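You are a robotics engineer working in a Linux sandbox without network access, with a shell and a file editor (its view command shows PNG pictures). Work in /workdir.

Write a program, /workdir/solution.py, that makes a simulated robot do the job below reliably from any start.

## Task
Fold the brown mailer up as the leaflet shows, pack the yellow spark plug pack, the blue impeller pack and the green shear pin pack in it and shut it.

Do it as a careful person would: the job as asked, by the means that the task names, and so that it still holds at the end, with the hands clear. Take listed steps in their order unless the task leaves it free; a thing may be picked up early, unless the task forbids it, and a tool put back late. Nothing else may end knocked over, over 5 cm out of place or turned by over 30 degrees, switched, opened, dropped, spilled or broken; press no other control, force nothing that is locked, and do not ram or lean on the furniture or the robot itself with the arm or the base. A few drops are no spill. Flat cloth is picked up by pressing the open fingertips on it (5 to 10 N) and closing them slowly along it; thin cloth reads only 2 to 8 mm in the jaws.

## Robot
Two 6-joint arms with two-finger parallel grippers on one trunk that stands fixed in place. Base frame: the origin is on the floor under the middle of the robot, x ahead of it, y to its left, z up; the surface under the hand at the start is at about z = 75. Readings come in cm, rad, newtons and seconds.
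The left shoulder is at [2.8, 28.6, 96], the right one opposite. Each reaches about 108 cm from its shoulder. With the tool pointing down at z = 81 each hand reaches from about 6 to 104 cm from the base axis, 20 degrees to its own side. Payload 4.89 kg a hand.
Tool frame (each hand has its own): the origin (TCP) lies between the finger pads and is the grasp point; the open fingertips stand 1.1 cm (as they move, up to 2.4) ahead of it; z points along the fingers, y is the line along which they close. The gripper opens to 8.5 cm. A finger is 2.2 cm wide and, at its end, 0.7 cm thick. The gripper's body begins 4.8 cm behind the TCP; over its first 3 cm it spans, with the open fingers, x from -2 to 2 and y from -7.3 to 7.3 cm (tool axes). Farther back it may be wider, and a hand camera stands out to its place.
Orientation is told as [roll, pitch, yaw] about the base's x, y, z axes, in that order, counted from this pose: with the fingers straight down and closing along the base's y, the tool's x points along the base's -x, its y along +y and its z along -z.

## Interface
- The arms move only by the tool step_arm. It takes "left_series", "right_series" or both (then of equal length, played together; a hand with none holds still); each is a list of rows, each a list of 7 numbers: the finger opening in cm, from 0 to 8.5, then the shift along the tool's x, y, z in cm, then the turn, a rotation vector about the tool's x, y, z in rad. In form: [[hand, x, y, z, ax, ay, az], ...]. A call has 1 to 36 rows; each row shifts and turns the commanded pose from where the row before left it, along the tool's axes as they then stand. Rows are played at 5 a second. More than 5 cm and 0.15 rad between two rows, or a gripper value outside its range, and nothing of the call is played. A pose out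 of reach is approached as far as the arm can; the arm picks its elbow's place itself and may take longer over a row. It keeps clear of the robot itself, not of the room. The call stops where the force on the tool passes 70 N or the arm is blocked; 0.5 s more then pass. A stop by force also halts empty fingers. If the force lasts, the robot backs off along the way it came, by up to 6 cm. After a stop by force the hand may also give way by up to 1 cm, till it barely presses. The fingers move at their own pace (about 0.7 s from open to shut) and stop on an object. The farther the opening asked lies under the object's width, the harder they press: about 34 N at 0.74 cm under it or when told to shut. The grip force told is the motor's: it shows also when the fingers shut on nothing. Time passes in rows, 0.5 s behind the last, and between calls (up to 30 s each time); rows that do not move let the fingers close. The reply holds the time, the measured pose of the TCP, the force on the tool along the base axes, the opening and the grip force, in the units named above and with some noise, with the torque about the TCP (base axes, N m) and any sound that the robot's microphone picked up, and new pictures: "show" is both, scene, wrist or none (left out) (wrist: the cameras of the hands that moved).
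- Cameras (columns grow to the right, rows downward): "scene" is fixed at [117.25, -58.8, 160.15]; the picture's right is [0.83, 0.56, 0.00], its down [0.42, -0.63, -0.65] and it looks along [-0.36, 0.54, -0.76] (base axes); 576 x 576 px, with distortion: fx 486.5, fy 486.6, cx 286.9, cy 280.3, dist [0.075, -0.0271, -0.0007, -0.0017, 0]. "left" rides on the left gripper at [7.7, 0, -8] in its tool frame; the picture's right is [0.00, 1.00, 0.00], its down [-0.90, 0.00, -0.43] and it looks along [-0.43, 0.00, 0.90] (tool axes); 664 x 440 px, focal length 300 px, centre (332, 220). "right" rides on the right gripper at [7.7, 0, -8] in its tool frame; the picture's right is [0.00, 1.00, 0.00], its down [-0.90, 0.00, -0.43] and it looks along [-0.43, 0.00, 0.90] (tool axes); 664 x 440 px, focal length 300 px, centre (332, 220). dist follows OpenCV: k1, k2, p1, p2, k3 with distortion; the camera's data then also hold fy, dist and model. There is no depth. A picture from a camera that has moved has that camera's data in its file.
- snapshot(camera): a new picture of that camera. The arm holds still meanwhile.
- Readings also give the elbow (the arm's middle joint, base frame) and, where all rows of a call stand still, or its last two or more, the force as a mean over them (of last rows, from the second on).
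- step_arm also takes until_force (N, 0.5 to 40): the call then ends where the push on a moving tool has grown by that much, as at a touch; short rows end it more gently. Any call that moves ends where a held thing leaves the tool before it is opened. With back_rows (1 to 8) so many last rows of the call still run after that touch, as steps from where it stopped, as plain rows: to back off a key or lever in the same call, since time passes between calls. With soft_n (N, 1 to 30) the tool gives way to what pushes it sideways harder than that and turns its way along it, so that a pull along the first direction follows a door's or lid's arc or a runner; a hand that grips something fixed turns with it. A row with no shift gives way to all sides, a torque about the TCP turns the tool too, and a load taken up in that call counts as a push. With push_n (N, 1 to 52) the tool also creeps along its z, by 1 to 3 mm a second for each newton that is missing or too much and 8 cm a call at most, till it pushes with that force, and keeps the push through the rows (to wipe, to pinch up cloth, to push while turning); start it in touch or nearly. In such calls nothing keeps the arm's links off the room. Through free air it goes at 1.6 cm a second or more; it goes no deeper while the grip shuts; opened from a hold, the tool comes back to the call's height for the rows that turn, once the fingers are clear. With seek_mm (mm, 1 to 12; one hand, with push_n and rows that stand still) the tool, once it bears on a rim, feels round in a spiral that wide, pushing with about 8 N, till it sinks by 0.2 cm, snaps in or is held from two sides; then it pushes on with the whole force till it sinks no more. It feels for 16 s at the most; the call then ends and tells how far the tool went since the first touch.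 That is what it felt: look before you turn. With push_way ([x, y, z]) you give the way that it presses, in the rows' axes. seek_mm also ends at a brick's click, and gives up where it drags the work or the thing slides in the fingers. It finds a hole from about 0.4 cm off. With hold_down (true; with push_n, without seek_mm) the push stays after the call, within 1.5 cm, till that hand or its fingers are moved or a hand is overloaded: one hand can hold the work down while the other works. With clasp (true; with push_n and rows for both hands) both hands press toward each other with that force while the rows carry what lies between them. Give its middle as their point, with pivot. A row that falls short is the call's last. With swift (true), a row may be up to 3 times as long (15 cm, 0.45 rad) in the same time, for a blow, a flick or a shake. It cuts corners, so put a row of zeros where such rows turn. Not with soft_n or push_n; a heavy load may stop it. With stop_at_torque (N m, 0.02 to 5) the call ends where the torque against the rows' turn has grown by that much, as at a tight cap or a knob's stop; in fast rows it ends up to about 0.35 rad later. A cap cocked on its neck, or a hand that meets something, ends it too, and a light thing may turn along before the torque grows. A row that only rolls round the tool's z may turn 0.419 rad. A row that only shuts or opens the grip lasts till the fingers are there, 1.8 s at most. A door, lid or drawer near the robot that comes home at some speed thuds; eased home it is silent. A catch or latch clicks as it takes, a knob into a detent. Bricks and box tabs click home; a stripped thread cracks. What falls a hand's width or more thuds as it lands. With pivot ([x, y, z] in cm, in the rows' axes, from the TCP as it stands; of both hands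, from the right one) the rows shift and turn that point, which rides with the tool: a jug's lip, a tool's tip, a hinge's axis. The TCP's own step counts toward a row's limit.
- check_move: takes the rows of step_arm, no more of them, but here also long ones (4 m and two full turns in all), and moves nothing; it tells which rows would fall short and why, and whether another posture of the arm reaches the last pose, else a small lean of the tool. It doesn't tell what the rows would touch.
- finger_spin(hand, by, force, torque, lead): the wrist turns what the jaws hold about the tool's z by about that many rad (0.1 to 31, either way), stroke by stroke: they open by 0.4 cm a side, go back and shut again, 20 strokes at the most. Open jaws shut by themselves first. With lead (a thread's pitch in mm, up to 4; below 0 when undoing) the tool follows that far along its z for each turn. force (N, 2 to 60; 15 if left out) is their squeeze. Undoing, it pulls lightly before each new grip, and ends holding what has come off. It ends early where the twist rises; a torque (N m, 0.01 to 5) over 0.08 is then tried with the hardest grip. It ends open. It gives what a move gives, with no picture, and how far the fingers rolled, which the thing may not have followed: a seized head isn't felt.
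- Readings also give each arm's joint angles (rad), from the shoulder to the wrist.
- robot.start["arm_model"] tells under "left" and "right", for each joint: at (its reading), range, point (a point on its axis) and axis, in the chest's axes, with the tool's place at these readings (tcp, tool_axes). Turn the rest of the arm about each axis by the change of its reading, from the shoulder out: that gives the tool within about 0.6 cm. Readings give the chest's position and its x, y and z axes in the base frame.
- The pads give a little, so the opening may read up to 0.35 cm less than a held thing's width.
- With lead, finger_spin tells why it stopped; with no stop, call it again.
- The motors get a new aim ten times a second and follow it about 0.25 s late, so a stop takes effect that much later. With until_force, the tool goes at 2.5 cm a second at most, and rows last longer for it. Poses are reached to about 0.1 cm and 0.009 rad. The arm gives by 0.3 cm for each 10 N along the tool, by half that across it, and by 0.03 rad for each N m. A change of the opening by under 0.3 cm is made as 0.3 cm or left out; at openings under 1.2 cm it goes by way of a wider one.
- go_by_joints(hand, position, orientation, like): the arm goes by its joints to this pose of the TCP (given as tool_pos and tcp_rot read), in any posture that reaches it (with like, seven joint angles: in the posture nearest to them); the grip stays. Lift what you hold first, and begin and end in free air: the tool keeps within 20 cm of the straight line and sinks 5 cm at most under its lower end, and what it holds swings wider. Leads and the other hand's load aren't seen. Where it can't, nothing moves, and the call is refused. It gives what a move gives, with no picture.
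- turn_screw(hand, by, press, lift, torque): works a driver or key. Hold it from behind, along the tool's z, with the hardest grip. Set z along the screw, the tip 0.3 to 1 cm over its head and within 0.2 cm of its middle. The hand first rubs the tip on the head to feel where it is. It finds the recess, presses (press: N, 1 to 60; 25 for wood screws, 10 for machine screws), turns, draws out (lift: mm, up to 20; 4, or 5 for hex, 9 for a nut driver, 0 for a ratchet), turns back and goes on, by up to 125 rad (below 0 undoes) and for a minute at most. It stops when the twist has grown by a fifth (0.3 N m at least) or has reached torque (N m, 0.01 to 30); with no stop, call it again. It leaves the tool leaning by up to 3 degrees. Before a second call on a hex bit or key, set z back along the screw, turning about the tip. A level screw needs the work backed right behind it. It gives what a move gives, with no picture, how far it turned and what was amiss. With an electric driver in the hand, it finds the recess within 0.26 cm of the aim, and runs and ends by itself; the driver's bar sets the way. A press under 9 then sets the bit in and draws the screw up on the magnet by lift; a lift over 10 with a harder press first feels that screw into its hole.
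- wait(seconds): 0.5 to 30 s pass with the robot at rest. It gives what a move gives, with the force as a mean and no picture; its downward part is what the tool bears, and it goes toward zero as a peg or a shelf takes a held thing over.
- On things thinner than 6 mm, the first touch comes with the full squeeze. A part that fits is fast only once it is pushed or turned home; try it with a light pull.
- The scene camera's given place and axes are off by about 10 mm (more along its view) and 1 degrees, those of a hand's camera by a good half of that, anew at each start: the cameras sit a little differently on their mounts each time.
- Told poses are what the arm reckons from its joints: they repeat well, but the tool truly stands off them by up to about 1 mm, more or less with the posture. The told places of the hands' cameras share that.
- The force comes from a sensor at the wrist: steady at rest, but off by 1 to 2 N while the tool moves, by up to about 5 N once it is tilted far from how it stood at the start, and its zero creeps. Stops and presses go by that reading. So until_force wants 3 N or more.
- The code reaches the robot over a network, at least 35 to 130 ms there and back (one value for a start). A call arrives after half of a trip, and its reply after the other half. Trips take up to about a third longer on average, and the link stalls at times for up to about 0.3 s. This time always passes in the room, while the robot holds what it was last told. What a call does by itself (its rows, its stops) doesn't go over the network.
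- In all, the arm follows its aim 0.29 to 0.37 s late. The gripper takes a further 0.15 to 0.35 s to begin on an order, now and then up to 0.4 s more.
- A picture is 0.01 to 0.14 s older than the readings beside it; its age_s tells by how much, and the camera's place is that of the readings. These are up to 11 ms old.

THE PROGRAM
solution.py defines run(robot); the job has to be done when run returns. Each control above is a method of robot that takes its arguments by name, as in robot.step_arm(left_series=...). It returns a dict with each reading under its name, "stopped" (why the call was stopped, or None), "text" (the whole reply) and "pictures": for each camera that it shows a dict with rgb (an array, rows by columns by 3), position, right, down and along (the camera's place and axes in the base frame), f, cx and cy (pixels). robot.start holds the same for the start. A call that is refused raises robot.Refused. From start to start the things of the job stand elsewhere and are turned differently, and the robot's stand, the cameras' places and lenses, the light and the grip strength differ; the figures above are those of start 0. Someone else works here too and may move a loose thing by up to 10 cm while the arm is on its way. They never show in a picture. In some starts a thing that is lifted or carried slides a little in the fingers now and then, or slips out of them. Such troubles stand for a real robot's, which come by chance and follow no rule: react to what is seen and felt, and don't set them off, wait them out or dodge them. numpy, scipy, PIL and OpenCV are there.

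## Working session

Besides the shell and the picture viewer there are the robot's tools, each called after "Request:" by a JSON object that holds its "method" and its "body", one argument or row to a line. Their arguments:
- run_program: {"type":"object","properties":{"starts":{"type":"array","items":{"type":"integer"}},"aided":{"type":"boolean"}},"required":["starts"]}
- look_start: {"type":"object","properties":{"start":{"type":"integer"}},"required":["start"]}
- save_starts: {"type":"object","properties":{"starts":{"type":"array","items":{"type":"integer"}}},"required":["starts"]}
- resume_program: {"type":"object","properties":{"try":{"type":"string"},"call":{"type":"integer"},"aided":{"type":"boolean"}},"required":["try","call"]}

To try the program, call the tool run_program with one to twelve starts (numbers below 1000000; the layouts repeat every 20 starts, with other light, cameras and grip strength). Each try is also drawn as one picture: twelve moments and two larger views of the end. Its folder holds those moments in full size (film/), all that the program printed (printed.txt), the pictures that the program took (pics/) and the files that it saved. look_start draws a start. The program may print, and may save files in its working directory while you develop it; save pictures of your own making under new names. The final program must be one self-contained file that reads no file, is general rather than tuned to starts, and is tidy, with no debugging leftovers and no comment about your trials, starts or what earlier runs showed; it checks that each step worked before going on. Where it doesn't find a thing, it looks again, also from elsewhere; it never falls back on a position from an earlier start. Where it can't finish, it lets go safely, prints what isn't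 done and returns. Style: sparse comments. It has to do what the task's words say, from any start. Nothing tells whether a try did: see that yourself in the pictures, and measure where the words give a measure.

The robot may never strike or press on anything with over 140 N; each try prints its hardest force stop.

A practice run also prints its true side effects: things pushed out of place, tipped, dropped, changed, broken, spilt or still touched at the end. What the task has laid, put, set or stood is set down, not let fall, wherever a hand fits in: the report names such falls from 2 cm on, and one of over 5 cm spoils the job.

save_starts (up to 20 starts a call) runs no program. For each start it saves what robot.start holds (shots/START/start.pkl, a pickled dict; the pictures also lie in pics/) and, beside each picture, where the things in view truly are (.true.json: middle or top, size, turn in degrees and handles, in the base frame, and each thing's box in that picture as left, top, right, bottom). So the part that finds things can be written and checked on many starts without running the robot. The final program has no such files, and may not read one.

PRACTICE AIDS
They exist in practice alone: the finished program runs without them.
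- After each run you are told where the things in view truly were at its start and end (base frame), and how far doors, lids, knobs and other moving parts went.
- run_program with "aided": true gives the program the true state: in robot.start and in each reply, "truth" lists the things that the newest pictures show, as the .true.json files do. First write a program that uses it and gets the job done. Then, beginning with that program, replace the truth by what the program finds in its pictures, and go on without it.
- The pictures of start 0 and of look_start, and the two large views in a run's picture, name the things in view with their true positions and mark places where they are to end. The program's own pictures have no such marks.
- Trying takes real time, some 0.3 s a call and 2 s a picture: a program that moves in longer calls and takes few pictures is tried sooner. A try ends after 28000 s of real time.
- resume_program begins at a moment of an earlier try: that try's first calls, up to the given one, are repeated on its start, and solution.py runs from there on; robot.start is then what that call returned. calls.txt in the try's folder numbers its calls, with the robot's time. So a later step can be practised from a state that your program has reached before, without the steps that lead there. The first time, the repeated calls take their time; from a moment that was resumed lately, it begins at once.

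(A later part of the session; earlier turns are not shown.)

```bash
cd /workdir && wc -l src/*.py dev/*.py | tail -40 && cat src/a_head.py src/c_arms.py
```

```text
     6 dev/e15.py
     7 dev/e16.py
    24 dev/e17.py
     7 dev/e18.py
     7 dev/e19.py
    27 dev/e2.py
     8 dev/e20.py
    20 dev/e21.py
    12 dev/e22.py
     7 dev/e23.py
    11 dev/e24.py
    29 dev/e3.py
    30 dev/e4.py
    27 dev/e5.py
    39 dev/e6.py
    31 dev/e7.py
    26 dev/e8.py
    25 dev/e9.py
     6 dev/ed.py
    77 dev/lib0.py
    55 dev/lib1.py
   152 dev/lib2.py
    62 dev/lib3.py
   109 dev/mock.py
     2 dev/opt.py
     3 dev/res.py
    37 dev/rl.py
    11 dev/stats.py
    16 dev/t1.py
    20 dev/t2.py
    24 dev/t3.py
    15 dev/t4.py
    13 dev/t5.py
    14 dev/t6.py
    16 dev/t7.py
    13 dev/tip.py
    13 dev/top.py
    37 dev/vis.py
    35 dev/vt.py
  2400 total
"""Folds the mailer, packs the three spares packs in it and shuts it.

Units are cm, degrees and newtons. The mailer's frame has its origin on the table under the middle of the base,
u to the right as seen from the front wall, v toward the lid and z up.
"""
import re
from functools import partial
from itertools import product

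import cv2
import numpy as np
from scipy.spatial.transform import Rotation

U, V, Z = np.eye(3)
TABLE = 75.0
CARD = 0.3
BOARD = 0.9
HAND = {1: 'right', -1: 'left'}


class Trouble(Exception):
    pass


def vec(*a):
    return np.array(a, float)


def unit(v):
    return np.asarray(v, float) / np.linalg.norm(v)


def rot(axis, deg):
    return cv2.Rodrigues(unit(axis) * np.radians(deg))[0]


def heading(deg):
    return vec(np.cos(np.radians(deg)), np.sin(np.radians(deg)), 0)


def wrap(deg, period=360):
    return (deg + period / 2) % period - period / 2


# ---------------------------------------------------------------- the arms

def tip_length(gap):
    """How far the fingertips stand ahead of the TCP at this opening."""
    return np.sqrt(5.75 ** 2 - (gap / 2 - 0.55) ** 2) - 3.3


def tip_extent(R, way):
    return 1.1 * abs(R[:, 0] @ way) + 0.7 * abs(R[:, 1] @ way)


def tool(camera=-90, lean_u=0, lean_v=0):
    """Tool axes: pointing down with the camera toward that heading, then the wrist leant toward u and v."""
    x = heading(camera)
    R = np.column_stack([x, np.cross(-Z, x), -Z])
    lean = np.hypot(lean_u, lean_v)
    return rot((-lean_v, lean_u, 0), lean) @ R if lean > 1e-6 else R


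def outward(k, lean=0):
    return tool(90 - 90 * k, lean * k)


def moved(pose, shift=(0, 0, 0), gap=None):
    return pose[0] + shift, pose[1], pose[2] if gap is None else gap


def trace(start, route, step, turn):
    """One pose (position, axes, opening) a row; a number in the route stands for so many rows at rest."""
    path = []
    for goal in route:
        if isinstance(goal, int):
            path += [start] * goal
            continue
        shift, spin = goal[0] - start[0], Rotation.from_matrix(start[1].T @ goal[1]).as_rotvec()
        n = int(np.ceil(max(np.linalg.norm(shift) / step, np.linalg.norm(spin) / turn, 1) - 1e-6))
        path += [(start[0] + shift * i / n, start[1] @ Rotation.from_rotvec(spin * i / n).as_matrix(), goal[2])
                 for i in range(1, n + 1)]
        start = goal
    return path


def rows(start, path):
    return [[float(np.clip(b[2], 0, 8.5)), *(a[1].T @ (b[0] - a[0])).tolist(),
             *Rotation.from_matrix(a[1].T @ b[1]).as_rotvec().tolist()] for a, b in zip([start] + path, path)]


def padded(paths):
    count = max(map(len, paths.values()))
    return {k: path + path[-1:] * (count - len(path)) for k, path in paths.items()}, count


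class Arms:
    """The hands are 1 (right) and -1 (left), like the sides of the mailer."""

    def __init__(self, robot):
        self.robot, self.reply, self.clicks = robot, robot.start, 0
        self.mounts = {camera: np.zeros(6) for camera in ('scene', 'left', 'right')}
        self.aim = {k: (*self.pose(k), self.gap(k)) for k in HAND}

    def pose(self, k):
        turn = Rotation.from_euler('xyz', self.reply[HAND[k] + '_tcp_rot']).as_matrix()
        return np.array(self.reply[HAND[k] + '_tool_pos'], float), turn @ np.diag([-1.0, 1, -1])

    def force(self, k):
        return np.array(self.reply[HAND[k] + '_contact_force'], float)

    def gap(self, k):
        return float(np.clip(self.reply[HAND[k] + '_finger_gap'], 0, 8.5))

    def note(self, reply):
        self.reply = reply
        self.clicks += sum(sounds.count('click') for sounds in re.findall('heard:.*', reply['text']))

    def sync(self, k):
        self.aim[k] = (*self.pose(k), self.aim[k][2])

    def move(self, routes, step=4.0, turn=0.14, carrying=False, **options):
        """Plays the hands' routes together. Returns whether that ended early, at a touch that was asked for."""
        paths, count = padded({k: trace(self.aim[k], route, step, turn) for k, route in routes.items()})
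        for first in range(0, count, 36):
            series = {HAND[k] + '_series': rows(self.aim[k], path[first:first + 36]) for k, path in paths.items()}
            self.note(self.robot.step_arm(**series, **options))
            stopped = self.reply['stopped'] or ''
            row = re.search(r'row (\d+)', stopped)
            last = min(first + (int(row[1]) if row else 36), count) - 1
            self.aim.update({k: path[last] for k, path in paths.items()})
            if stopped:
                for k in HAND:
                    self.sync(k)
                if 'as was asked' in stopped:
                    return True
                if 'held thing left' in stopped and not carrying:
                    return self.move({k: path[last:] for k, path in paths.items()}, step, turn, **options)
                raise Trouble(stopped)
            for k in paths:
                if f'{HAND[k]} hand out of reach' in self.reply['text'] and self.astray(k) > 0.6:
                    self.sync(k)
                    raise Trouble(f'the {HAND[k]} hand does not reach')
        for k in paths:
            if np.linalg.norm(self.force(k)) < 3 and self.astray(k) > 0.3:
                self.sync(k)
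        return False

    def astray(self, k):
        """How far the hand stands off its aim, beyond what the force on it accounts for."""
        (p, R), (q, Q, _) = self.pose(k), self.aim[k]
        turned = Rotation.from_matrix(R.T @ Q).magnitude()
        return max(np.linalg.norm(p - q), 12 * turned) - np.linalg.norm(self.force(k)) / 20

    def reaches(self, routes):
        series = {HAND[k] + '_series': rows(self.aim[k], path) for k, path in padded(routes)[0].items()}
        return 'fall short' not in self.robot.check_move(**series)['text']

    def go(self, k, *route, **options):
        return self.move({k: route}, **options)

    def set_gap(self, k, gap):
        self.go(k, moved(self.aim[k], gap=gap))
        return self.gap(k)

    def relax(self, k, gap):
        """Takes the load off the hand where it stands, and sets its opening."""
        self.go(k, (self.pose(k)[0], self.aim[k][1], gap))

    def drawn_back(self, k, by):
        return moved(self.aim[k], -by * self.aim[k][1][:, 2])

    def wait(self, seconds):
        self.note(self.robot.wait(seconds=seconds))

    def view(self, camera):
        return View(camera, self.robot.snapshot(camera=camera)['pictures'][camera], self.mounts[camera])

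    def overview(self):
        if self.reply is self.robot.start:
            return [View(camera, picture, self.mounts[camera]) for camera, picture in self.reply['pictures'].items()]
        return [self.view(camera) for camera in self.mounts]
```

```bash
cd /workdir && cat src/d_job.py src/e_fold.py
```

```text
# ---------------------------------------------------------------- finding and holding the mailer

FLAT = dict(x=65.0, y=0.0, yaw=-90.0, z=0.0, roll=0.0, **dict.fromkeys(Mailer.HINGES, 0.0))


def angles(hinge, low, high, step=6):
    return [{hinge: angle} for angle in range(low, high + 1, step)]


def hinged(origin, out, up, r, deg):
    """The point at r along a panel that has turned from out toward up, and the normal of its outer face."""
    c, s = np.cos(np.radians(deg)), np.sin(np.radians(deg))
    return origin + r * (out * c + up * s), out * s - up * c


def require(condition, trouble):
    if not condition:
        raise Trouble(trouble)


class Bench:
    def __init__(self, robot):
        self.robot, self.arms = robot, Arms(robot)
        self.go, self.move = self.arms.go, self.arms.move
        self.state, self.doubts, self.packs = dict(FLAT), [], {}
        self.free = self.place = self.holder = self.picked = None

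    @property
    def axes(self):
        return rot(Z, self.state['yaw'])

    def point(self, local):
        return vec(self.state['x'], self.state['y'], TABLE) + self.axes @ local

    def local(self, point):
        return (point - self.point((0, 0, 0))) @ self.axes

    def at(self, tips, R, gap=0.0, opening=None):
        """The pose with the middle of the fingertips, when they are gap apart, at that place in the mailer's frame."""
        return self.point(tips - R[:, 2] * tip_length(gap)), self.axes @ R, gap if opening is None else opening

    def touching(self, R, point, normal):
        tips = point + normal * (CARD / 2 + tip_extent(R, normal))
        return self.at(np.maximum(tips, (-np.inf, -np.inf, 0.15 + tip_extent(R, Z))), R)

    def parked(self, k):
        return self.at((26 * k, -4, 20), tool())

    def tips(self, k):
        p, R = self.arms.pose(k)
        return self.local(p + R[:, 2] * tip_length(self.arms.gap(k)))

    def force(self, k):
        return self.arms.force(k) @ self.axes

    def survey(self):
        for x, y in (55, 22), (75, 22), (45, 45), (60, 30):
            if self.calibrate(self.arms.overview()):
                return
            self.move({k: [(vec(x, -k * y, TABLE + 32), tool(180), 0), 2] for k in HAND})
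        raise Trouble('the flat mailer is not in sight')

    def calibrate(self, overview):
        """Finds the blank, and from three more views a hand how its camera really sits; maps table and packs."""
        spread = {'x': 3, 'y': 3, 'yaw': 8, **{(camera, i): 0.6 for camera in HAND.values() for i in range(6)}}
        rough, agree, share = find(overview, MAILER, FLAT, 54, 3, range(-180, 180, 10),
                                   {**spread, **{('scene', i): 1.2 for i in range(6)}})
        if agree < 120 or share < 0.75:
            return False
        self.state, views = {**FLAT, 'x': rough['x'], 'y': rough['y']}, []
        for u, v, z, turned, lean in (17, -3, 25, False, 0), (16, 4, 22, True, 0), (24, -2, 14, False, 45):
            self.move({k: [self.at((u * k, v, z), outward(k) if turned else tool(lean_u=lean * k)), 2] for k in HAND})
            views += [self.arms.view(camera) for camera in HAND.values()]
        state = fit(views, MAILER, {**self.state, 'yaw': rough['yaw']}, spread)[0]
        if any(fit([view], MAILER, state, {'x': 0.01}, [3])[2] < 0.75 for view in views):
            return False
        for camera in HAND.values():
            self.arms.mounts[camera] += [state.pop((camera, i)) for i in range(6)]
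        self.state = state
        views += [view for view in overview if view.camera != 'scene']
        free = morph(sum(sample(view.table, view.project(GRID, {})) for view in views) > 0, cv2.MORPH_OPEN, 3)
        blank = np.zeros(free.shape, np.uint8)
        for corners in MAILER.posed(MAILER.corners, state):
            cv2.fillConvexPoly(blank, cv2.convexHull(np.int32(np.round(corners - GRID[0, 0])[:, 1::-1])), 1)
        self.free = morph(free | morph(blank, cv2.MORPH_DILATE, 3), cv2.MORPH_CLOSE, 3)
        for pack in GREEN, YELLOW, BLUE:
            self.packs[pack] = self.spot(pack, views, {**state, 'z': BOARD}, 54)
        return True

    def spot(self, pack, views, near, reach):
        """The pack's pose within reach of near, on the board, the table or the mailer's base; None if not seen."""
        state = {'x': near['x'], 'y': near['y'], 'z': near['z'], 'yaw': 0}
        spread = {'x': 1, 'y': 1, 'yaw': 15, 'z': 0.05}
        state = find(views, pack, state, reach, 1.5, range(0, 180, 30), spread)[0]
        place = vec(state['x'], state['y'], TABLE)
        cell = np.clip(np.round(place - GRID[0, 0])[:2].astype(int), 0, np.array(self.free.shape) - 1)
        level = CARD if np.all(abs(self.local(place)) < (10, 6, 1)) else 0 if self.free[tuple(cell)] else BOARD
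        state, agree, share = fit(views, pack, {**state, 'z': level}, spread)
        return state if agree > 18 and share > 0.4 else None

    def room(self, areas, x, y, yaw):
        """The pose near this one in which these areas (u0, u1, v0, v1) of the mailer's frame lie on free table."""
        local = (GRID[:101, :101] - GRID[50, 50]) @ rot(Z, yaw)
        u, v = local[..., 0], local[..., 1]
        needed = np.any([(u >= u0) & (u <= u1) & (v >= v0) & (v <= v1) for u0, u1, v0, v1 in areas], 0)
        cost = cv2.filter2D(np.float32(~self.free), -1, np.float32(needed))
        cost += 0.4 * (GRID[..., 0] - x) ** 2 + 0.1 * (GRID[..., 1] - y) ** 2
        return (*GRID[np.unravel_index(cost.argmin(), cost.shape)][:2], yaw)

    def look(self, hands, doubts=()):
        """Fits the mailer to new pictures from these hands; each doubt lists the ways some hinges may stand."""
        self.move({k: [1] for k in hands})
        views = [self.arms.view(HAND[k]).against(self.free) for k in hands]

        def refit(state):
            hinges = {hinge: 2 if abs(state[hinge]) > 5 else 1 for hinge in Mailer.HINGES}
            hinges.update({hinge: 4 for options in doubts for hinge in options[0]})
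            return fit(views, MAILER, state, {'x': 0.8, 'y': 0.8, 'yaw': 3, **hinges})

        for displaced in False, True:
            state = self.state
            if displaced:
                yaws = state['yaw'] + np.arange(-40, 41, 8)
                state = find(views, MAILER, state, 14, 2, yaws, {'x': 1, 'y': 1, 'yaw': 4})[0]
            state, agree, share = refit(state)
            for _ in range(2 if doubts else 0):
                for options in doubts:
                    state = choose(views, state, options)
                state, agree, share = refit(state)
            if agree > 30 and share > 0.72:
                self.state = state
                return views
        raise Trouble('the mailer does not look as expected')

    def press(self, k, u, v, R, force, gap=0):
        """Holds the card down at (u, v) so that it bears on the hand with about that force."""
        height, force = CARD + 0.05 + 1.1 * abs(R[2, 0]), self.axes @ force
        self.go(k, self.at((u, v, 9), R, gap), self.at((u, v, height + 0.9), R, gap),
                self.at((u, v, height + 0.1), R, gap), 2)
        zero = self.arms.force(k)
        self.go(k, moved(self.arms.aim[k], -force[2] / 30 * vec(0.15, 0, 1)), 2, step=0.35)
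        self.go(k, moved(self.arms.aim[k], (self.arms.force(k) - zero - force) / 30), 2)
        require(self.arms.force(k)[2] - zero[2] > force[2] / 2, 'the card is not held down')

    def lift_off(self, k, by=10):
        self.go(k, (self.arms.pose(k)[0], *self.arms.aim[k][1:]), self.arms.drawn_back(k, by))

    def grip(self, k):
        """Takes the front wall from above; only then the other hand lets go of it."""
        if self.holder == k and self.arms.gap(k) > 0.15:
            return
        self.go(k, self.at((16 * k, -6.3, 14), outward(k, 20), 4))
        if self.holder != -k:
            self.look([k])
        self.go(k, self.at((6.8 * k, -6.3, 10), outward(k, 20), 4))
        self.clasp(k)
        if self.holder == -k:
            self.release()
            self.go(-k, self.at((-20 * k, -6, 14), tool(lean_u=-45 * k)))
        self.holder = k

    def clasp(self, k):
        self.go(k, self.at((4.5 * k, -6.15, 3), outward(k, 20), 4), 1, step=1.5)
        require(0.15 < self.arms.set_gap(k, 0) < 0.7, 'the front wall is not in the fingers')
        self.state['front wall'] = 90

    def release(self):
        k, self.holder = self.holder, None
        self.arms.set_gap(k, 3.5)
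        self.go(k, self.arms.drawn_back(k, 7))

    def slide(self, x, y, last):
        """Draws the mailer to that place by its front wall, and then turns it to that yaw."""
        p, R, _ = self.arms.aim[self.holder]
        p, R, route = self.local(p), self.axes.T @ R, []
        self.state.update(x=x, y=y)
        for yaw in np.linspace(self.state['yaw'], last, 2 + int(abs(self.state['yaw'] - last) / 10)):
            self.state['yaw'] = yaw
            route.append((self.point(p), self.axes @ R, 0))
        self.go(self.holder, *route, step=2, turn=0.08)

    def tilt(self, side, about, deg):
        """The holder rolls the mailer about a line that far off its middle, to raise this side; returns its pose."""
        options = [{'roll': side * t, 'z': about * np.sin(np.radians(t))} for t in np.linspace(0, deg, 7)]
        for _ in range(3):
            p, R, _ = level = self.arms.aim[self.holder]
            turn, pivot = rot(self.axes @ -V, side * deg), self.point(-U * side * about)
            self.go(self.holder, (pivot + turn @ (p - pivot), turn @ R, 0), 2, step=1)
            view = self.arms.view(HAND[side]).against(self.free)
            if abs(choose([view], {**self.state, **options[-1]}, options)['roll']) > 0.7 * deg:
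                return level
            self.lower(level, regrip=True)
            self.look([side])
        raise Trouble('the mailer slips in the fingers')

    def lower(self, level, regrip=False):
        if self.go(self.holder, level, step=1, until_force=10) or regrip:
            self.arms.set_gap(self.holder, 4)
            self.clasp(self.holder)

    def withdraw(self):
        """Sets down a held pack, unloads the card, and takes the hands clear; the holder goes last."""
        if self.picked and self.arms.gap(1) > self.arms.aim[1][2] + 0.3:
            above = [moved(pose, Z * (TABLE + 13 - pose[0][2])) for pose in (self.arms.aim[1], self.picked)]
            self.go(1, *above, moved(self.picked, Z * 4))
            self.go(1, moved(self.picked, -Z * 0.3), step=0.3, until_force=4)
        self.picked = None
        for k in sorted(HAND, key=lambda k: (k == self.holder, self.arms.force(k)[2] > 8)):
            self.arms.relax(k, min(self.arms.gap(k) + 2, 8.5) if self.arms.gap(k) > 0.15 else 0)
            if self.tips(k)[2] < 19 or abs(self.tips(k)[0]) < 20:
                back = self.arms.drawn_back(k, 8)
                if not self.arms.reaches({k: [back]}):
                    back = moved(self.arms.aim[k], Z * 8)
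                self.go(k, back, moved(back, Z * max(0, TABLE + 22 - back[0][2])), step=1.5)
        self.holder = None
        self.move({k: [self.parked(k)] for k in HAND})


# ---------------------------------------------------------------- folding
# A crease keeps about 0.6 of the bend at which it is held for some seconds, so loose panels are bent far past square.

class Folding(Bench):
    def arc(self, R, origin, out, r, first, last, step=8):
        return [self.touching(R, *hinged(origin, out, Z, r, deg))
                for deg in np.linspace(first, last, int(np.ceil(abs(last - first) / step)) + 1)]

    def front_wall(self):
        self.doubts = [angles('front wall', 0, 90)]
        side = 1 if self.state['yaw'] > -100 else -1
        for turn, k in product((0, 30, 55), (side, -side)):
            R = rot(Z, turn * k) @ tool(lean_v=-30)
            if self.arms.reaches({
                    k: [self.at((4.5 * k, v, z), R) for v, z in ((-12, 10), (-16.5, 3), (-15.5, 0.7), (-3, 3))],
                    -k: [self.at((2 * k, 2, z), tool(lean_u=-30 * k)) for z in (12, 1)]}):
                break
        else:
            raise Trouble('the front wall is out of reach')
        leaning, watch = tool(lean_u=-30 * k), (10 * k, -12, 18)
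        self.move({k: [self.at((18 * k, -12, 18), tool())], -k: [self.at((-2 * k, 2, 12), leaning)]})
        self.look([k, -k])
        self.press(-k, 2 * k, 2, leaning, (0, 7, 32))
        for force in 12.5, 14, 15.5, 17, None:
            self.go(k, self.at(watch, tool()))
            self.look([k], self.doubts)
            if self.state['front wall'] > 9:
                break
            require(force, 'the front wall does not come off the table')
            self.prise(k, force)
        crease = vec(4.5 * k, -6.15, 0.15)
        self.go(k, self.at((4.5 * k, -15.5, 3), R), self.at((4.5 * k, -14.5, 0.7), R), 1,
                *self.arc(R, crease, -V, 5, 8, 150), step=3)
        self.arms.wait(8)
        self.go(k, *self.arc(R, crease, -V, 5, 150, 75, 12), self.at((4 * k, -12, 10), R), self.at(watch, tool()))
        self.state.update({'front wall': 85, 'left front ear': -8, 'right front ear': -8})
        self.look([k], self.doubts)
        require(self.state['front wall'] > 72, 'the front wall does not stand')
        self.lift_off(-k, 14)
        self.go(1, self.parked(1))

    def prise(self, k, force):
        """Presses a fingertip's side against the front wall's edge and lifts it by friction."""
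        start = vec(3 * k, -14.3, 0)
        self.go(k, self.at(start + Z * 8, tool()), self.at(start + Z * 0.8, tool()), 1, self.at(start + Z * 0.3, tool()), 1)
        zero = self.force(k)
        self.go(k, self.at(start - Z * 0.12, tool()), 2)
        height = self.tips(k)[2] + 0.06 if self.force(k)[2] - zero[2] > 1.5 else -0.08
        self.go(k, self.at(start + Z * height, tool()))
        advance = 0.8
        for _ in range(7):
            half = self.axes @ V * advance / 2
            self.go(k, moved(self.arms.aim[k], half), moved(self.arms.aim[k], 2 * half), 2)
            felt = zero[1] - self.force(k)[1]
            if felt > 0.85 * force:
                break
            advance = min(0.35, (force - felt) / 24)
        arm = vec(0, self.tips(k)[1] + 1.1 + 6.15, 0)
        self.go(k, *[moved(self.arms.aim[k], self.axes @ (rot(-U, deg) @ arm - arm)) for deg in range(3, 46, 3)],
                self.at((4 * k, -15, 5.5), tool()))

    def sweep(self, *keys, step=6):
        """Poses of the right finger behind the back panels.

        A key holds their angle, the distance from the crease, u, the finger's lean back and how far it reaches past.
        """
        poses = []
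        for a, b in zip(keys, keys[1:]):
            for deg, r, u, back, past in np.linspace(a, b, int(np.ceil(abs(b[0] - a[0]) / step)) + 1)[1:]:
                R = rot(-U, back) @ tool(lean_u=55)
                point, normal = hinged(vec(u, 6.15, 0.15), V, Z, r, deg)
                poses.append(self.touching(R, point + R[:, 2] * (0, past, past), normal))
        return poses

    def back_wall(self):
        self.doubts = [angles('back wall', 0, 90), angles('lid', -6, 24)]
        R = tool(lean_u=55)
        self.grip(-1)
        y, yaw = min(self.state['y'] + 2, 18), np.interp(self.state['y'], (20, 32), (-90, -108))
        self.slide(*self.room([(-29, 29, -7, 12), (-17, 17, 12, 33), (17, 33, 20, 33)], 52, y, yaw))
        self.place = self.room([(-29, 29, -7, 12), (-20, 20, 12, 24)], 53, y, yaw)
        self.go(1, self.parked(1))
        self.look([1])
        level = self.tilt(1, 20, 9)
        self.go(1, self.at((16, 24, 10), R), self.at((11, 26.2, 5), R), self.at((10.7, 26.2, 0.8), R), 1,
                self.at((6, 26.2, 0.8), R), step=3)
        self.lower(level)
        self.release()

        # the crease is broken with the base held; for the full bend the holder makes way, to the left side flap
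        self.press(-1, -4, -1.5, tool(lean_u=-30), (0, 0, 20))
        low, eased, high = (9, 19.8, 6, 0, 3.4), (24, 19.8, 6.2, 0, 3.2), (75, 19.5, 6.6, 10, 2.8)
        self.go(1, *self.sweep(low, eased, high), 5, *self.sweep(high, low, eased), step=2.5)
        self.lift_off(-1)
        self.go(-1, self.at((-19.5, 0, 12), outward(-1, 25), 8.5))
        self.state.update({'front wall': 84, 'back wall': 28})
        self.look([-1], self.doubts)
        require(self.state['back wall'] > 18, 'the back wall does not lie on the finger')
        self.press(-1, -19.5, 0, outward(-1, 25), (0, 0, 25), 8.5)
        self.look([-1])

        def over(deg):
            return deg, 6.5, 8.2, 0, 0

        self.go(1, *self.sweep(eased, (55, 19.5, 6.4, 20, 3), (72, 19, 6.8, 38, 1), (73, 13, 7.5, 38, 0),
                               (76, 7.5, 8, 35, 0), (90, 6.5, 8.2, 22, 0), over(115), over(140)),
                *self.sweep(over(140), over(156), step=2), step=2.5)
        self.arms.wait(8)
        self.go(1, *self.sweep(over(156), over(115), (81, 7, 8.2, 28, 0)), self.at((19, 12, 9), rot(-U, 25) @ R),
                self.at((26, -2, 20), R))
        self.state.update({'back wall': 86, 'lid': 1, 'left back ear': -14, 'right back ear': -14})
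        self.look([1], self.doubts)
        require(self.state['back wall'] > 74, 'the back wall does not stand')
        self.lift_off(-1)

    def ears(self, k):
        names = {end: f'{HAND[k]} {name} ear' for end, name in ((-1, 'front'), (1, 'back'))}
        self.doubts = [angles(name, -12, 90, 17) for name in names.values()]
        self.grip(-k)
        self.slide(*self.place)
        self.look([k])
        for end, name in names.items():
            if self.state[name] < 72:
                self.ear(k, end)
                self.state[name] = 87
        self.go(k, self.at((17 * k, 0, 16), outward(k)))
        self.look([k], self.doubts)
        require(min(self.state[name] for name in names.values()) > 72, 'an ear is not folded in')

    def ear(self, k, end):
        R, first = rot(Z, -8 * k * end) @ tool(lean_u=55 * k), -52 if end > 0 else -40

        def at(deg, z):
            return self.touching(R, *hinged(vec(10 * k, 6.15 * end, z), U * k, -V * end, 4.9, deg))

        self.go(k, self.at((19 * k, 12 * end, 6), R), at(first, 3), 1,
                *[at(deg, np.interp(deg, (50, 152), (3, 1.7))) for deg in np.linspace(first + 12, 152, 17)], step=3)
        self.arms.wait(6)
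        self.go(k, *[at(deg, np.interp(deg, (90, 152), (1, 1.7))) for deg in np.linspace(152, 78, 7)],
                self.at((15 * k, 0, 4), R), self.at((19 * k, 0, 6), R))

    def side_wall(self, k):
        outer, top, inner = names = [f'{HAND[k]} {name}' for name in ('outer wall', 'wall top', 'inner wall')]
        locked = dict(zip(names, (90, 82, 97)))
        sprung = [(deg, 0, 0) for deg in range(0, 60, 10)] + [(50, 20, 30), (50, 45, 40), (50, 58, 22), (50, 38, 66)]
        self.doubts = [[locked] + [dict(zip(names, bends)) for bends in sprung]]
        out, R = U * k, tool(lean_u=45 * k)
        self.grip(-k)
        self.slide(*self.place)
        self.go(k, self.at((16 * k, -2, 18), tool()))
        self.look([k])
        if self.state[top] + self.state[inner] > 40:
            aside = moved(self.rolling(k, 64), self.axes @ out * 7)
            self.go(k, moved(aside, Z * 8), aside, *[self.rolling(k, deg) for deg in range(64, 89, 8)], step=2)
        else:
            self.go(k, self.at(out * 26 + Z * 12, R))
            about = 20 if self.state[f'{HAND[-k]} outer wall'] < 45 else 10.5
            level = self.state[outer] < 20 and self.tilt(k, about, np.degrees(6.6 / (about + 23.5)))
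            self.go(k, self.at(out * 25.5 + Z * 1.9, R), 1, self.at(out * 21.5 + Z * 1.9, R), step=3)
            if level:
                self.lower(level)
            self.go(k, *self.arc(R, out * 10.33 + Z * 0.15, out, 10.2, 24, 88), 1)
            self.state.update(zip(names, (85, 6, 5)))
            self.look([k], [[{outer: 0}, {outer: 85}]])
            require(self.state[outer] > 60, 'the side flap did not come up')
            self.go(k, *[self.rolling(k, deg) for deg in (6, 12, 18, 24, 24, *range(32, 89, 8))])
        self.go(k, *[self.rolling(k, deg) for deg in range(92, 153, 4)], 1)
        self.lock(k)
        self.go(k, self.at((14 * k, -2, 16), tool()))
        self.state.update({**locked, 'front wall': 90, 'back wall': 88})
        self.state.update({f'{HAND[k]} {name} ear': 90 for name in ('front', 'back')})
        self.look([k], self.doubts)
        require(self.state[outer] > 80, 'the side wall does not stand')

    def astride(self, k, inner, lean, gap=None):
        """The inner fingertip at that point and, unless a gap is given, the outer pad on the outer wall."""
        across = U * k * np.cos(np.radians(lean)) - Z * np.sin(np.radians(lean))
        if gap is None:
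            gap = (10.5 + 3.7 * np.sin(np.radians(max(0, -lean))) - inner[0] * k) / (across[0] * k)
        return self.at(inner + across * gap / 2, tool(lean_u=lean * k), gap)

    def rolling(self, k, deg):
        """The pose that holds the outer wall upright and the inner wall bent over by deg."""
        top, _ = hinged(vec(10.33 * k, 0, 6.45), Z, -U * k, 0.67, min(deg * 0.8, 90))
        point, normal = hinged(top, Z, -U * k, np.interp(deg, (90, 130, 152), (5.1, 5.2, 5.4)), deg)
        lean = np.interp(deg, (0, 60, 90, 120, 152), (45, 45, 35, 20, -8))
        inner = point + normal * (0.15 + 0.75 * max(0, np.cos(np.radians(deg + lean))))
        return self.astride(k, inner, lean, np.interp(deg, (0, 24, 72, 88), (0, 8.2, 8.2, 7.6)) if deg < 90 else None)

    def lock(self, k):
        """Squeezes the inner wall home, with the hand leant so that its palm can then press the tabs in."""
        def at(u, z, lean_u, gap):
            return self.at((u * k, 1.5, z), rot(V, lean_u * k) @ tool(lean_v=-35), 1, gap)

        clicks = self.arms.clicks + 2
        self.go(k, *[self.astride(k, vec(u * k, 0, 2), -8) for u in np.linspace(7.4, 8.9, 4)])
        for squeeze in 0.75, 0, 0, 0:
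            self.go(k, at(9.9, 2.4, -4, 2), at(10, 1.9, -4, 2), at(10.1, 1.9, -4, squeeze), 3, at(10.4, 2, 0, squeeze), 4)
            if self.arms.gap(k) < 1:
                break
        require(0.7 < self.arms.gap(k) < 1.2, 'the inner wall is not down')
        for z, gap in (0.8, squeeze), (0.8, 1.3), (0.8, 0.75), (0.4, 1.3), (0.4, 0.75), (0.1, 1.3), (0.1, 0):
            if self.arms.clicks < clicks:
                self.go(k, at(10.4 if gap > 1 else 10.2, z, 0, gap), 4, step=0.25)
        self.arms.relax(k, self.arms.aim[k][2])
        self.arms.set_gap(k, 2.5)
        self.go(k, at(10, 3, 0, 2.5), self.at((10 * k, 0, 10), tool(lean_v=-10), 2.5))
        require(self.arms.clicks >= clicks - 1, 'the tabs did not click')
```

```bash
cd /workdir && cat src/f_shut.py
```

```text
# ---------------------------------------------------------------- packing and shutting

SLOTS = {GREEN: (-3.0, -7.8), YELLOW: (3.8, 7.8), BLUE: (0.8, None)}  # u to set down at, u of the far side once pushed


class Job(Folding):
    def grasp(self, pack, state, height=0.0, gap=None):
        """The pose that takes the pack across its width, with the camera away from the lid."""
        centre = vec(state['x'], state['y'], TABLE + state['z'] + 0.6)
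        way = unit((centre - self.point((0, 12, 0))) * (1, 1, 0)) - 0.8 * U
        camera = max(state['yaw'], state['yaw'] + 180, key=lambda deg: heading(deg) @ way)
        R = tool(camera, *(11 * heading(camera)[:2]))
        return centre - R[:, 2] * tip_length(pack.width) + Z * height, R, pack.width + 1.4 if gap is None else gap

    def approach(self, pack):
        """Ends just over the pack, having seen it from there; looks round where it is not as last seen."""
        lookouts = [(24, 0), (38, 8), (38, -10), (4, -3)]
        state, near = self.packs[pack], 0
        for _ in range(9):
            if state is None:
                require(lookouts, f'the {pack.name} is not in sight')
                self.go(1, moved(self.arms.aim[1], Z * 6), self.at((*lookouts.pop(0), 22), tool(lean_v=-11)), 2)
                x, y, _ = self.arms.aim[1][0]
                state, near = self.spot(pack, [self.arms.view('right')], {'x': x, 'y': y, 'z': 0}, 36), 0
                continue
            over = self.grasp(pack, state, 5 if near else 12)
            self.go(1, moved(self.arms.aim[1], Z * max(0, over[0][2] - self.arms.aim[1][0][2])), over, 2)
            seen = self.packs[pack] = self.spot(pack, [self.arms.view('right')], state, 13)
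            stays = seen and max(abs(seen['x'] - state['x']), abs(seen['y'] - state['y']),
                                 abs(wrap(seen['yaw'] - state['yaw'], 180)) / 8) < 1.5
            if stays and near:
                return seen
            state, near = seen, stays
        raise Trouble(f'the {pack.name} does not lie still')

    def is_packed(self, pack):
        state = self.packs[pack]
        if state is None:
            return False
        corners = np.array([self.local(corner) for corner in pack.posed(pack.corners, state)[0]])
        return np.all(abs(corners - 0.3 * V) < (8.7, 5.5, 4))

    def pack(self, pack):
        self.doubts = []
        u, far_side = SLOTS[pack]
        if self.holder:
            self.slide(*self.room([(-13, 15, -8, 9), (-20, 20, 9, 22)], 53, min(self.place[1], 21), -90))
            self.release()
            self.move({k: [self.parked(k)] for k in HAND})
        state = self.approach(pack)
        place = self.local(vec(state['x'], state['y'], TABLE))
        if 10 < place[0] < 18.5 and abs(place[1]) < 12:
            self.go(1, moved(self.arms.aim[1], Z * 12), self.parked(1))
            self.grip(-1)
            self.slide(*self.point(U * (place[0] - 21))[:2], self.state['yaw'])
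            self.packs[pack] = None
            raise Trouble(f'the {pack.name} lay too near the box')
        self.go(1, self.grasp(pack, state, 3.5))
        require(not self.go(1, self.grasp(pack, state), step=0.5, until_force=8), 'a finger landed on something')
        squeeze = pack.width - 0.8
        self.picked = self.grasp(pack, state, gap=squeeze)
        require(abs(self.arms.set_gap(1, squeeze) - pack.width) < 0.45, f'the {pack.name} is not in the fingers')

        R = tool(lean_v=-11)

        def at(u, v, z):
            return self.at((u, v, z), R, pack.width, squeeze)

        halt = (u, -1.5, 4) if abs(place[0]) < 10 else (20, -2, 5.5)
        self.go(1, moved(self.picked, Z * 2), moved(self.picked, Z * 4), at(*halt), 1, carrying=True)
        require(self.arms.gap(1) > squeeze + 0.3, f'the {pack.name} slipped out')
        x, y, z = self.point(halt - Z * 0.6)
        held = {'x': x, 'y': y, 'z': z - TABLE, 'yaw': self.state['yaw'] + 90}
        seen, agree, _ = find(self.look([1, -1])[:1], pack, held, 3, 1, [held['yaw']], {'x': 1, 'y': 1, 'z': 0.5, 'yaw': 1})
        v = 0.35 - (self.axes[:2, 1] @ (seen['x'] - x, seen['y'] - y) if agree > 15 else 0)
        over = [at(18.5, v, 9), at(u + 1, v, 9), at(u, v, 8.5)] if halt[0] > 10 else []
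        self.go(1, *over, 1, *[at(u, v, z) for z in (7, 5.5, 4.2, 3.2) if z < 4 or over], carrying=True)
        self.go(1, at(u, v, 0.5), step=0.3, until_force=4, carrying=True)
        require(self.tips(1)[2] < 2.4, f'the {pack.name} does not go down')
        self.picked = None
        self.arms.set_gap(1, pack.width + 0.7)
        if far_side:
            k = np.sign(far_side)
            start, end = u - k * (pack.width / 2 + 1.5), far_side - k * (pack.width + 0.7)
            self.go(1, moved(self.arms.aim[1], Z * 3), 1, self.at((start, 0.35, 4.2), R), 3, self.at((start, 0.35, 1), R), 1,
                    self.at((end, 0.35, 1), R), 2, self.at((end - k * 0.6, 0.35, 1), R), step=1.5)
        self.go(1, moved(self.arms.aim[1], Z * 8), self.at((0, -1, 14), R, 6))
        views = self.look([1])
        for other in list(SLOTS)[:list(SLOTS).index(pack) + 1]:
            self.packs[other] = self.spot(other, views, self.state, 12)
        self.go(1, self.at((20, -3, 14), R, 6))
        require(self.is_packed(pack), f'the {pack.name} does not lie in the mailer')

    def make_ready(self):
        """Brings the box farther out, where the hands can lean over it toward the robot."""
        self.doubts = []
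        self.go(1, self.parked(1))
        self.grip(-1)
        self.slide(*self.room([(-13, 13, -8, 9), (-20, 20, 9, 22)], 61, min(self.place[1], 14), -106))
        self.release()
        self.move({k: [self.parked(k)] for k in HAND})
        self.look([1, -1])

    def on_lid(self, lid, bend=None):
        """Origin and axes of the lid, or of the tuck flap at that bend: z runs along the panel, v out of its back."""
        back = rot(U, np.clip(self.state['back wall'], 87, 90) - 90)
        origin, turn = vec(0, 6.15, 0.15) + back @ Z * 6.29, back @ rot(U, lid)
        return (origin, turn) if bend is None else (origin + turn @ Z * 11.98, turn @ rot(U, bend))

    def wings(self):
        """Both hands bend the wings and bring the lid over till the wings are inside the side walls."""
        names = {k: HAND[k] + ' lid wing' for k in HAND}
        self.doubts = [angles('lid', 0, 60), *[angles(name, 0, 90, 15) for name in names.values()]]
        self.move({k: [self.at((18 * k, -4, 22), outward(k), 4)] for k in HAND})
        self.look([1, -1], self.doubts)

        def at(k, lid, wing, gap, back=0):
            origin, turn = self.on_lid(lid)
            bent = rot(Z, -k * wing)
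            return self.at(origin + turn @ (vec(9.2 * k, 0, 7.7 + back) + bent @ U * k * 3), turn @ bent @ outward(k), 0, gap)

        def both(*keys):
            self.move({k: [key if isinstance(key, int) else at(k, *key) for key in keys] for k in HAND})

        lid, bent = self.state['lid'], np.mean([self.state[name] for name in names.values()])
        both((lid, bent, 4, 9), 1, (lid, bent, 4), 1)
        both((lid, bent, 0))
        require(all(0.15 < self.arms.gap(k) < 0.7 for k in HAND), 'a wing is not in the fingers')
        upright = min(lid, 10)
        both((upright, bent, 0), *[(upright, wing, 0) for wing in np.linspace(bent, 96, 13)[1:]], 2,
             *[(deg, 96, 0) for deg in np.linspace(upright, 58, 10)[1:]], (58, 90, 0))
        self.arms.wait(5)
        both((50, 90, 0))
        both((50, 90, 2))
        both((50, 90, 2, 5), 1)
        self.move({k: [moved(self.arms.aim[k], self.axes @ U * 8 * k), self.at((22 * k, -4, 20), outward(k), 2)] for k in HAND})
        self.state.update({'lid': 42, **dict.fromkeys(names.values(), 88)})
        self.look([1, -1], self.doubts)
        require(self.state['lid'] > 27 and min(self.state[name] for name in names.values()) > 75, 'the wings are not inside')

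    def back(self, point, normal):
        """Sets the right fingertips behind that point, so that the light box cannot give way."""
        R = tool(0, 45, 25)
        stop = self.touching(R, point, normal)
        self.go(1, self.at((20, 12, 16), R), moved(stop, self.axes @ vec(2, 2.5, 2)), stop)

    def tuck_flap(self):
        """The left hand takes the flap from the side and bends it, while the right one backs the lid."""
        self.doubts = [angles('lid', 12, 72), angles('tuck flap', 0, 90, 10)]
        lid, bent = self.state['lid'], self.state['tuck flap']

        def at(lid, bend, u, gap):
            origin, turn = self.on_lid(lid, bend)
            return self.at(origin + turn @ vec(-u, 0, 3.2), turn @ np.column_stack([Z, -V, U]), 0, gap)

        origin, turn = self.on_lid(47)
        self.back(origin + turn @ Z * 2, turn @ V)
        self.go(-1, moved(at(lid, bent, 12, 3.5), Z * 4), at(lid, bent, 11.5, 3.5), 1, at(lid, bent, 6.3, 3.5), 1)
        require(0.15 < self.arms.set_gap(-1, 0) < 0.7, 'the tuck flap is not in the fingers')
        self.go(-1, *[at(*key, 6.3, 0) for key in np.linspace((lid, bent), (47, 95), 13)[1:]], 15,
                *[at(47, bend, 6.3, 0) for bend in (87, 78, 69, 60)])
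        self.arms.set_gap(-1, 2.5)
        self.move({-1: [at(47, 60, 11.5, 2.5), 1, self.at((-17, -4, 22), outward(-1), 6)],
                   1: [self.arms.drawn_back(1, 14), self.at((24, -4, 20), outward(1))]})
        self.state.update({'lid': 42, 'tuck flap': 54})
        self.look([1, -1], self.doubts)
        require(self.state['tuck flap'] > 30, 'the tuck flap is not bent')

    def shut(self):
        """One hand, astride the lid's front crease, guides the flap in and presses; the other backs the box."""
        def inside(lid):
            return 180 - lid - np.degrees(np.arcsin(12 * (1 - np.sin(np.radians(lid))) / 5.6))

        def astride(lid, bend, back=0, wider=0):
            (a, A), (b, B) = self.on_lid(lid), self.on_lid(lid, bend)
            a, b = a + A @ vec(0, 0.15, 9), b + B @ vec(0, 0.15, 3.8)
            across = unit(b - a)
            R = np.column_stack([-U, -across, np.cross(U, across)])
            return self.at((a + b) / 2 - R[:, 2] * back, R, min(np.linalg.norm(b - a) + wider, 8.5))

        def pressing(lid, lean):
            origin, turn = self.on_lid(lid)
            R = tool(180, lean_v=-lean)
            return self.at(origin + turn @ vec(0, 0.15, 9) - R[:, 1] * 2.6, R, 5.2)

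        self.doubts = [[{'lid': lid, 'tuck flap': bend} for lid in range(24, 91, 6) for bend in (50, 68)]
                       + [{'lid': lid, 'tuck flap': inside(lid)} for lid in range(66, 91, 3)],
                       *[angles(HAND[k] + ' lid wing', 45, 90, 15) for k in HAND]]
        lid, bend = self.state['lid'], self.state['tuck flap']
        self.back(vec(0, 6.3, 4.3), V)
        if bend < inside(max(lid, 62)) - 8:
            self.go(-1, astride(lid, bend, 7, 1.5), astride(lid, bend, 1.5, 1.5), astride(lid, bend, 0, 0.6), 1,
                    *[astride(*key) for key in np.linspace((lid, bend), (max(lid, 54), 118), 9)[1:]], 3)
            self.go(-1, *[astride(deg, 118) for deg in (57, 60, 63, 66, 69)], 2, pressing(70, 32), 2, pressing(72, 15))
        else:
            self.go(-1, moved(pressing(lid, 5), Z * 6), pressing(lid, 5))
        self.go(-1, *[pressing(deg, 5) for deg in (76, 80, 84, 87, 90, 92) if deg > lid], 10)
        self.lift_off(-1)
        self.lift_off(1)
        self.move({k: [self.at((24 * k, -6, 14), tool(lean_u=30 * k))] for k in HAND})
        self.arms.wait(4)
        self.state.update({'lid': 90, 'tuck flap': 90})
        self.look([1, -1], self.doubts)
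        require(self.state['lid'] > 84 and self.state['tuck flap'] > 80, 'the lid does not stay shut')

    def steps(self):
        return [('raising the front wall', self.front_wall), ('raising the back wall', self.back_wall),
                *[(f'folding the {HAND[k]} ears in', partial(self.ears, k)) for k in (1, -1)],
                *[(f'rolling the {HAND[k]} side wall', partial(self.side_wall, k)) for k in (-1, 1)],
                *[(f'packing the {pack.name}', partial(self.pack, pack)) for pack in SLOTS],
                ('setting the box ready', self.make_ready),
                ('bending the wings', self.wings), ('bending the tuck flap', self.tuck_flap),
                ('shutting the lid', self.shut)]

    def attempt(self, name, step):
        for tries in range(4):
            try:
                if tries:
                    self.withdraw()
                    self.look([1, -1], self.doubts)
                step()
                return True
            except (Trouble, self.robot.Refused) as trouble:
                print(f'{name}: {trouble}')
        return False


def run(robot):
    job = Job(robot)
    steps = job.steps()
    try:
        job.survey()
        while steps and job.attempt(*steps[0]):
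            del steps[0]
        if steps:
            job.withdraw()
    except (Trouble, robot.Refused) as trouble:
        print(trouble)
    print('not done: ' + ', '.join(name for name, _ in steps) if steps else 'the mailer is packed and shut')
```

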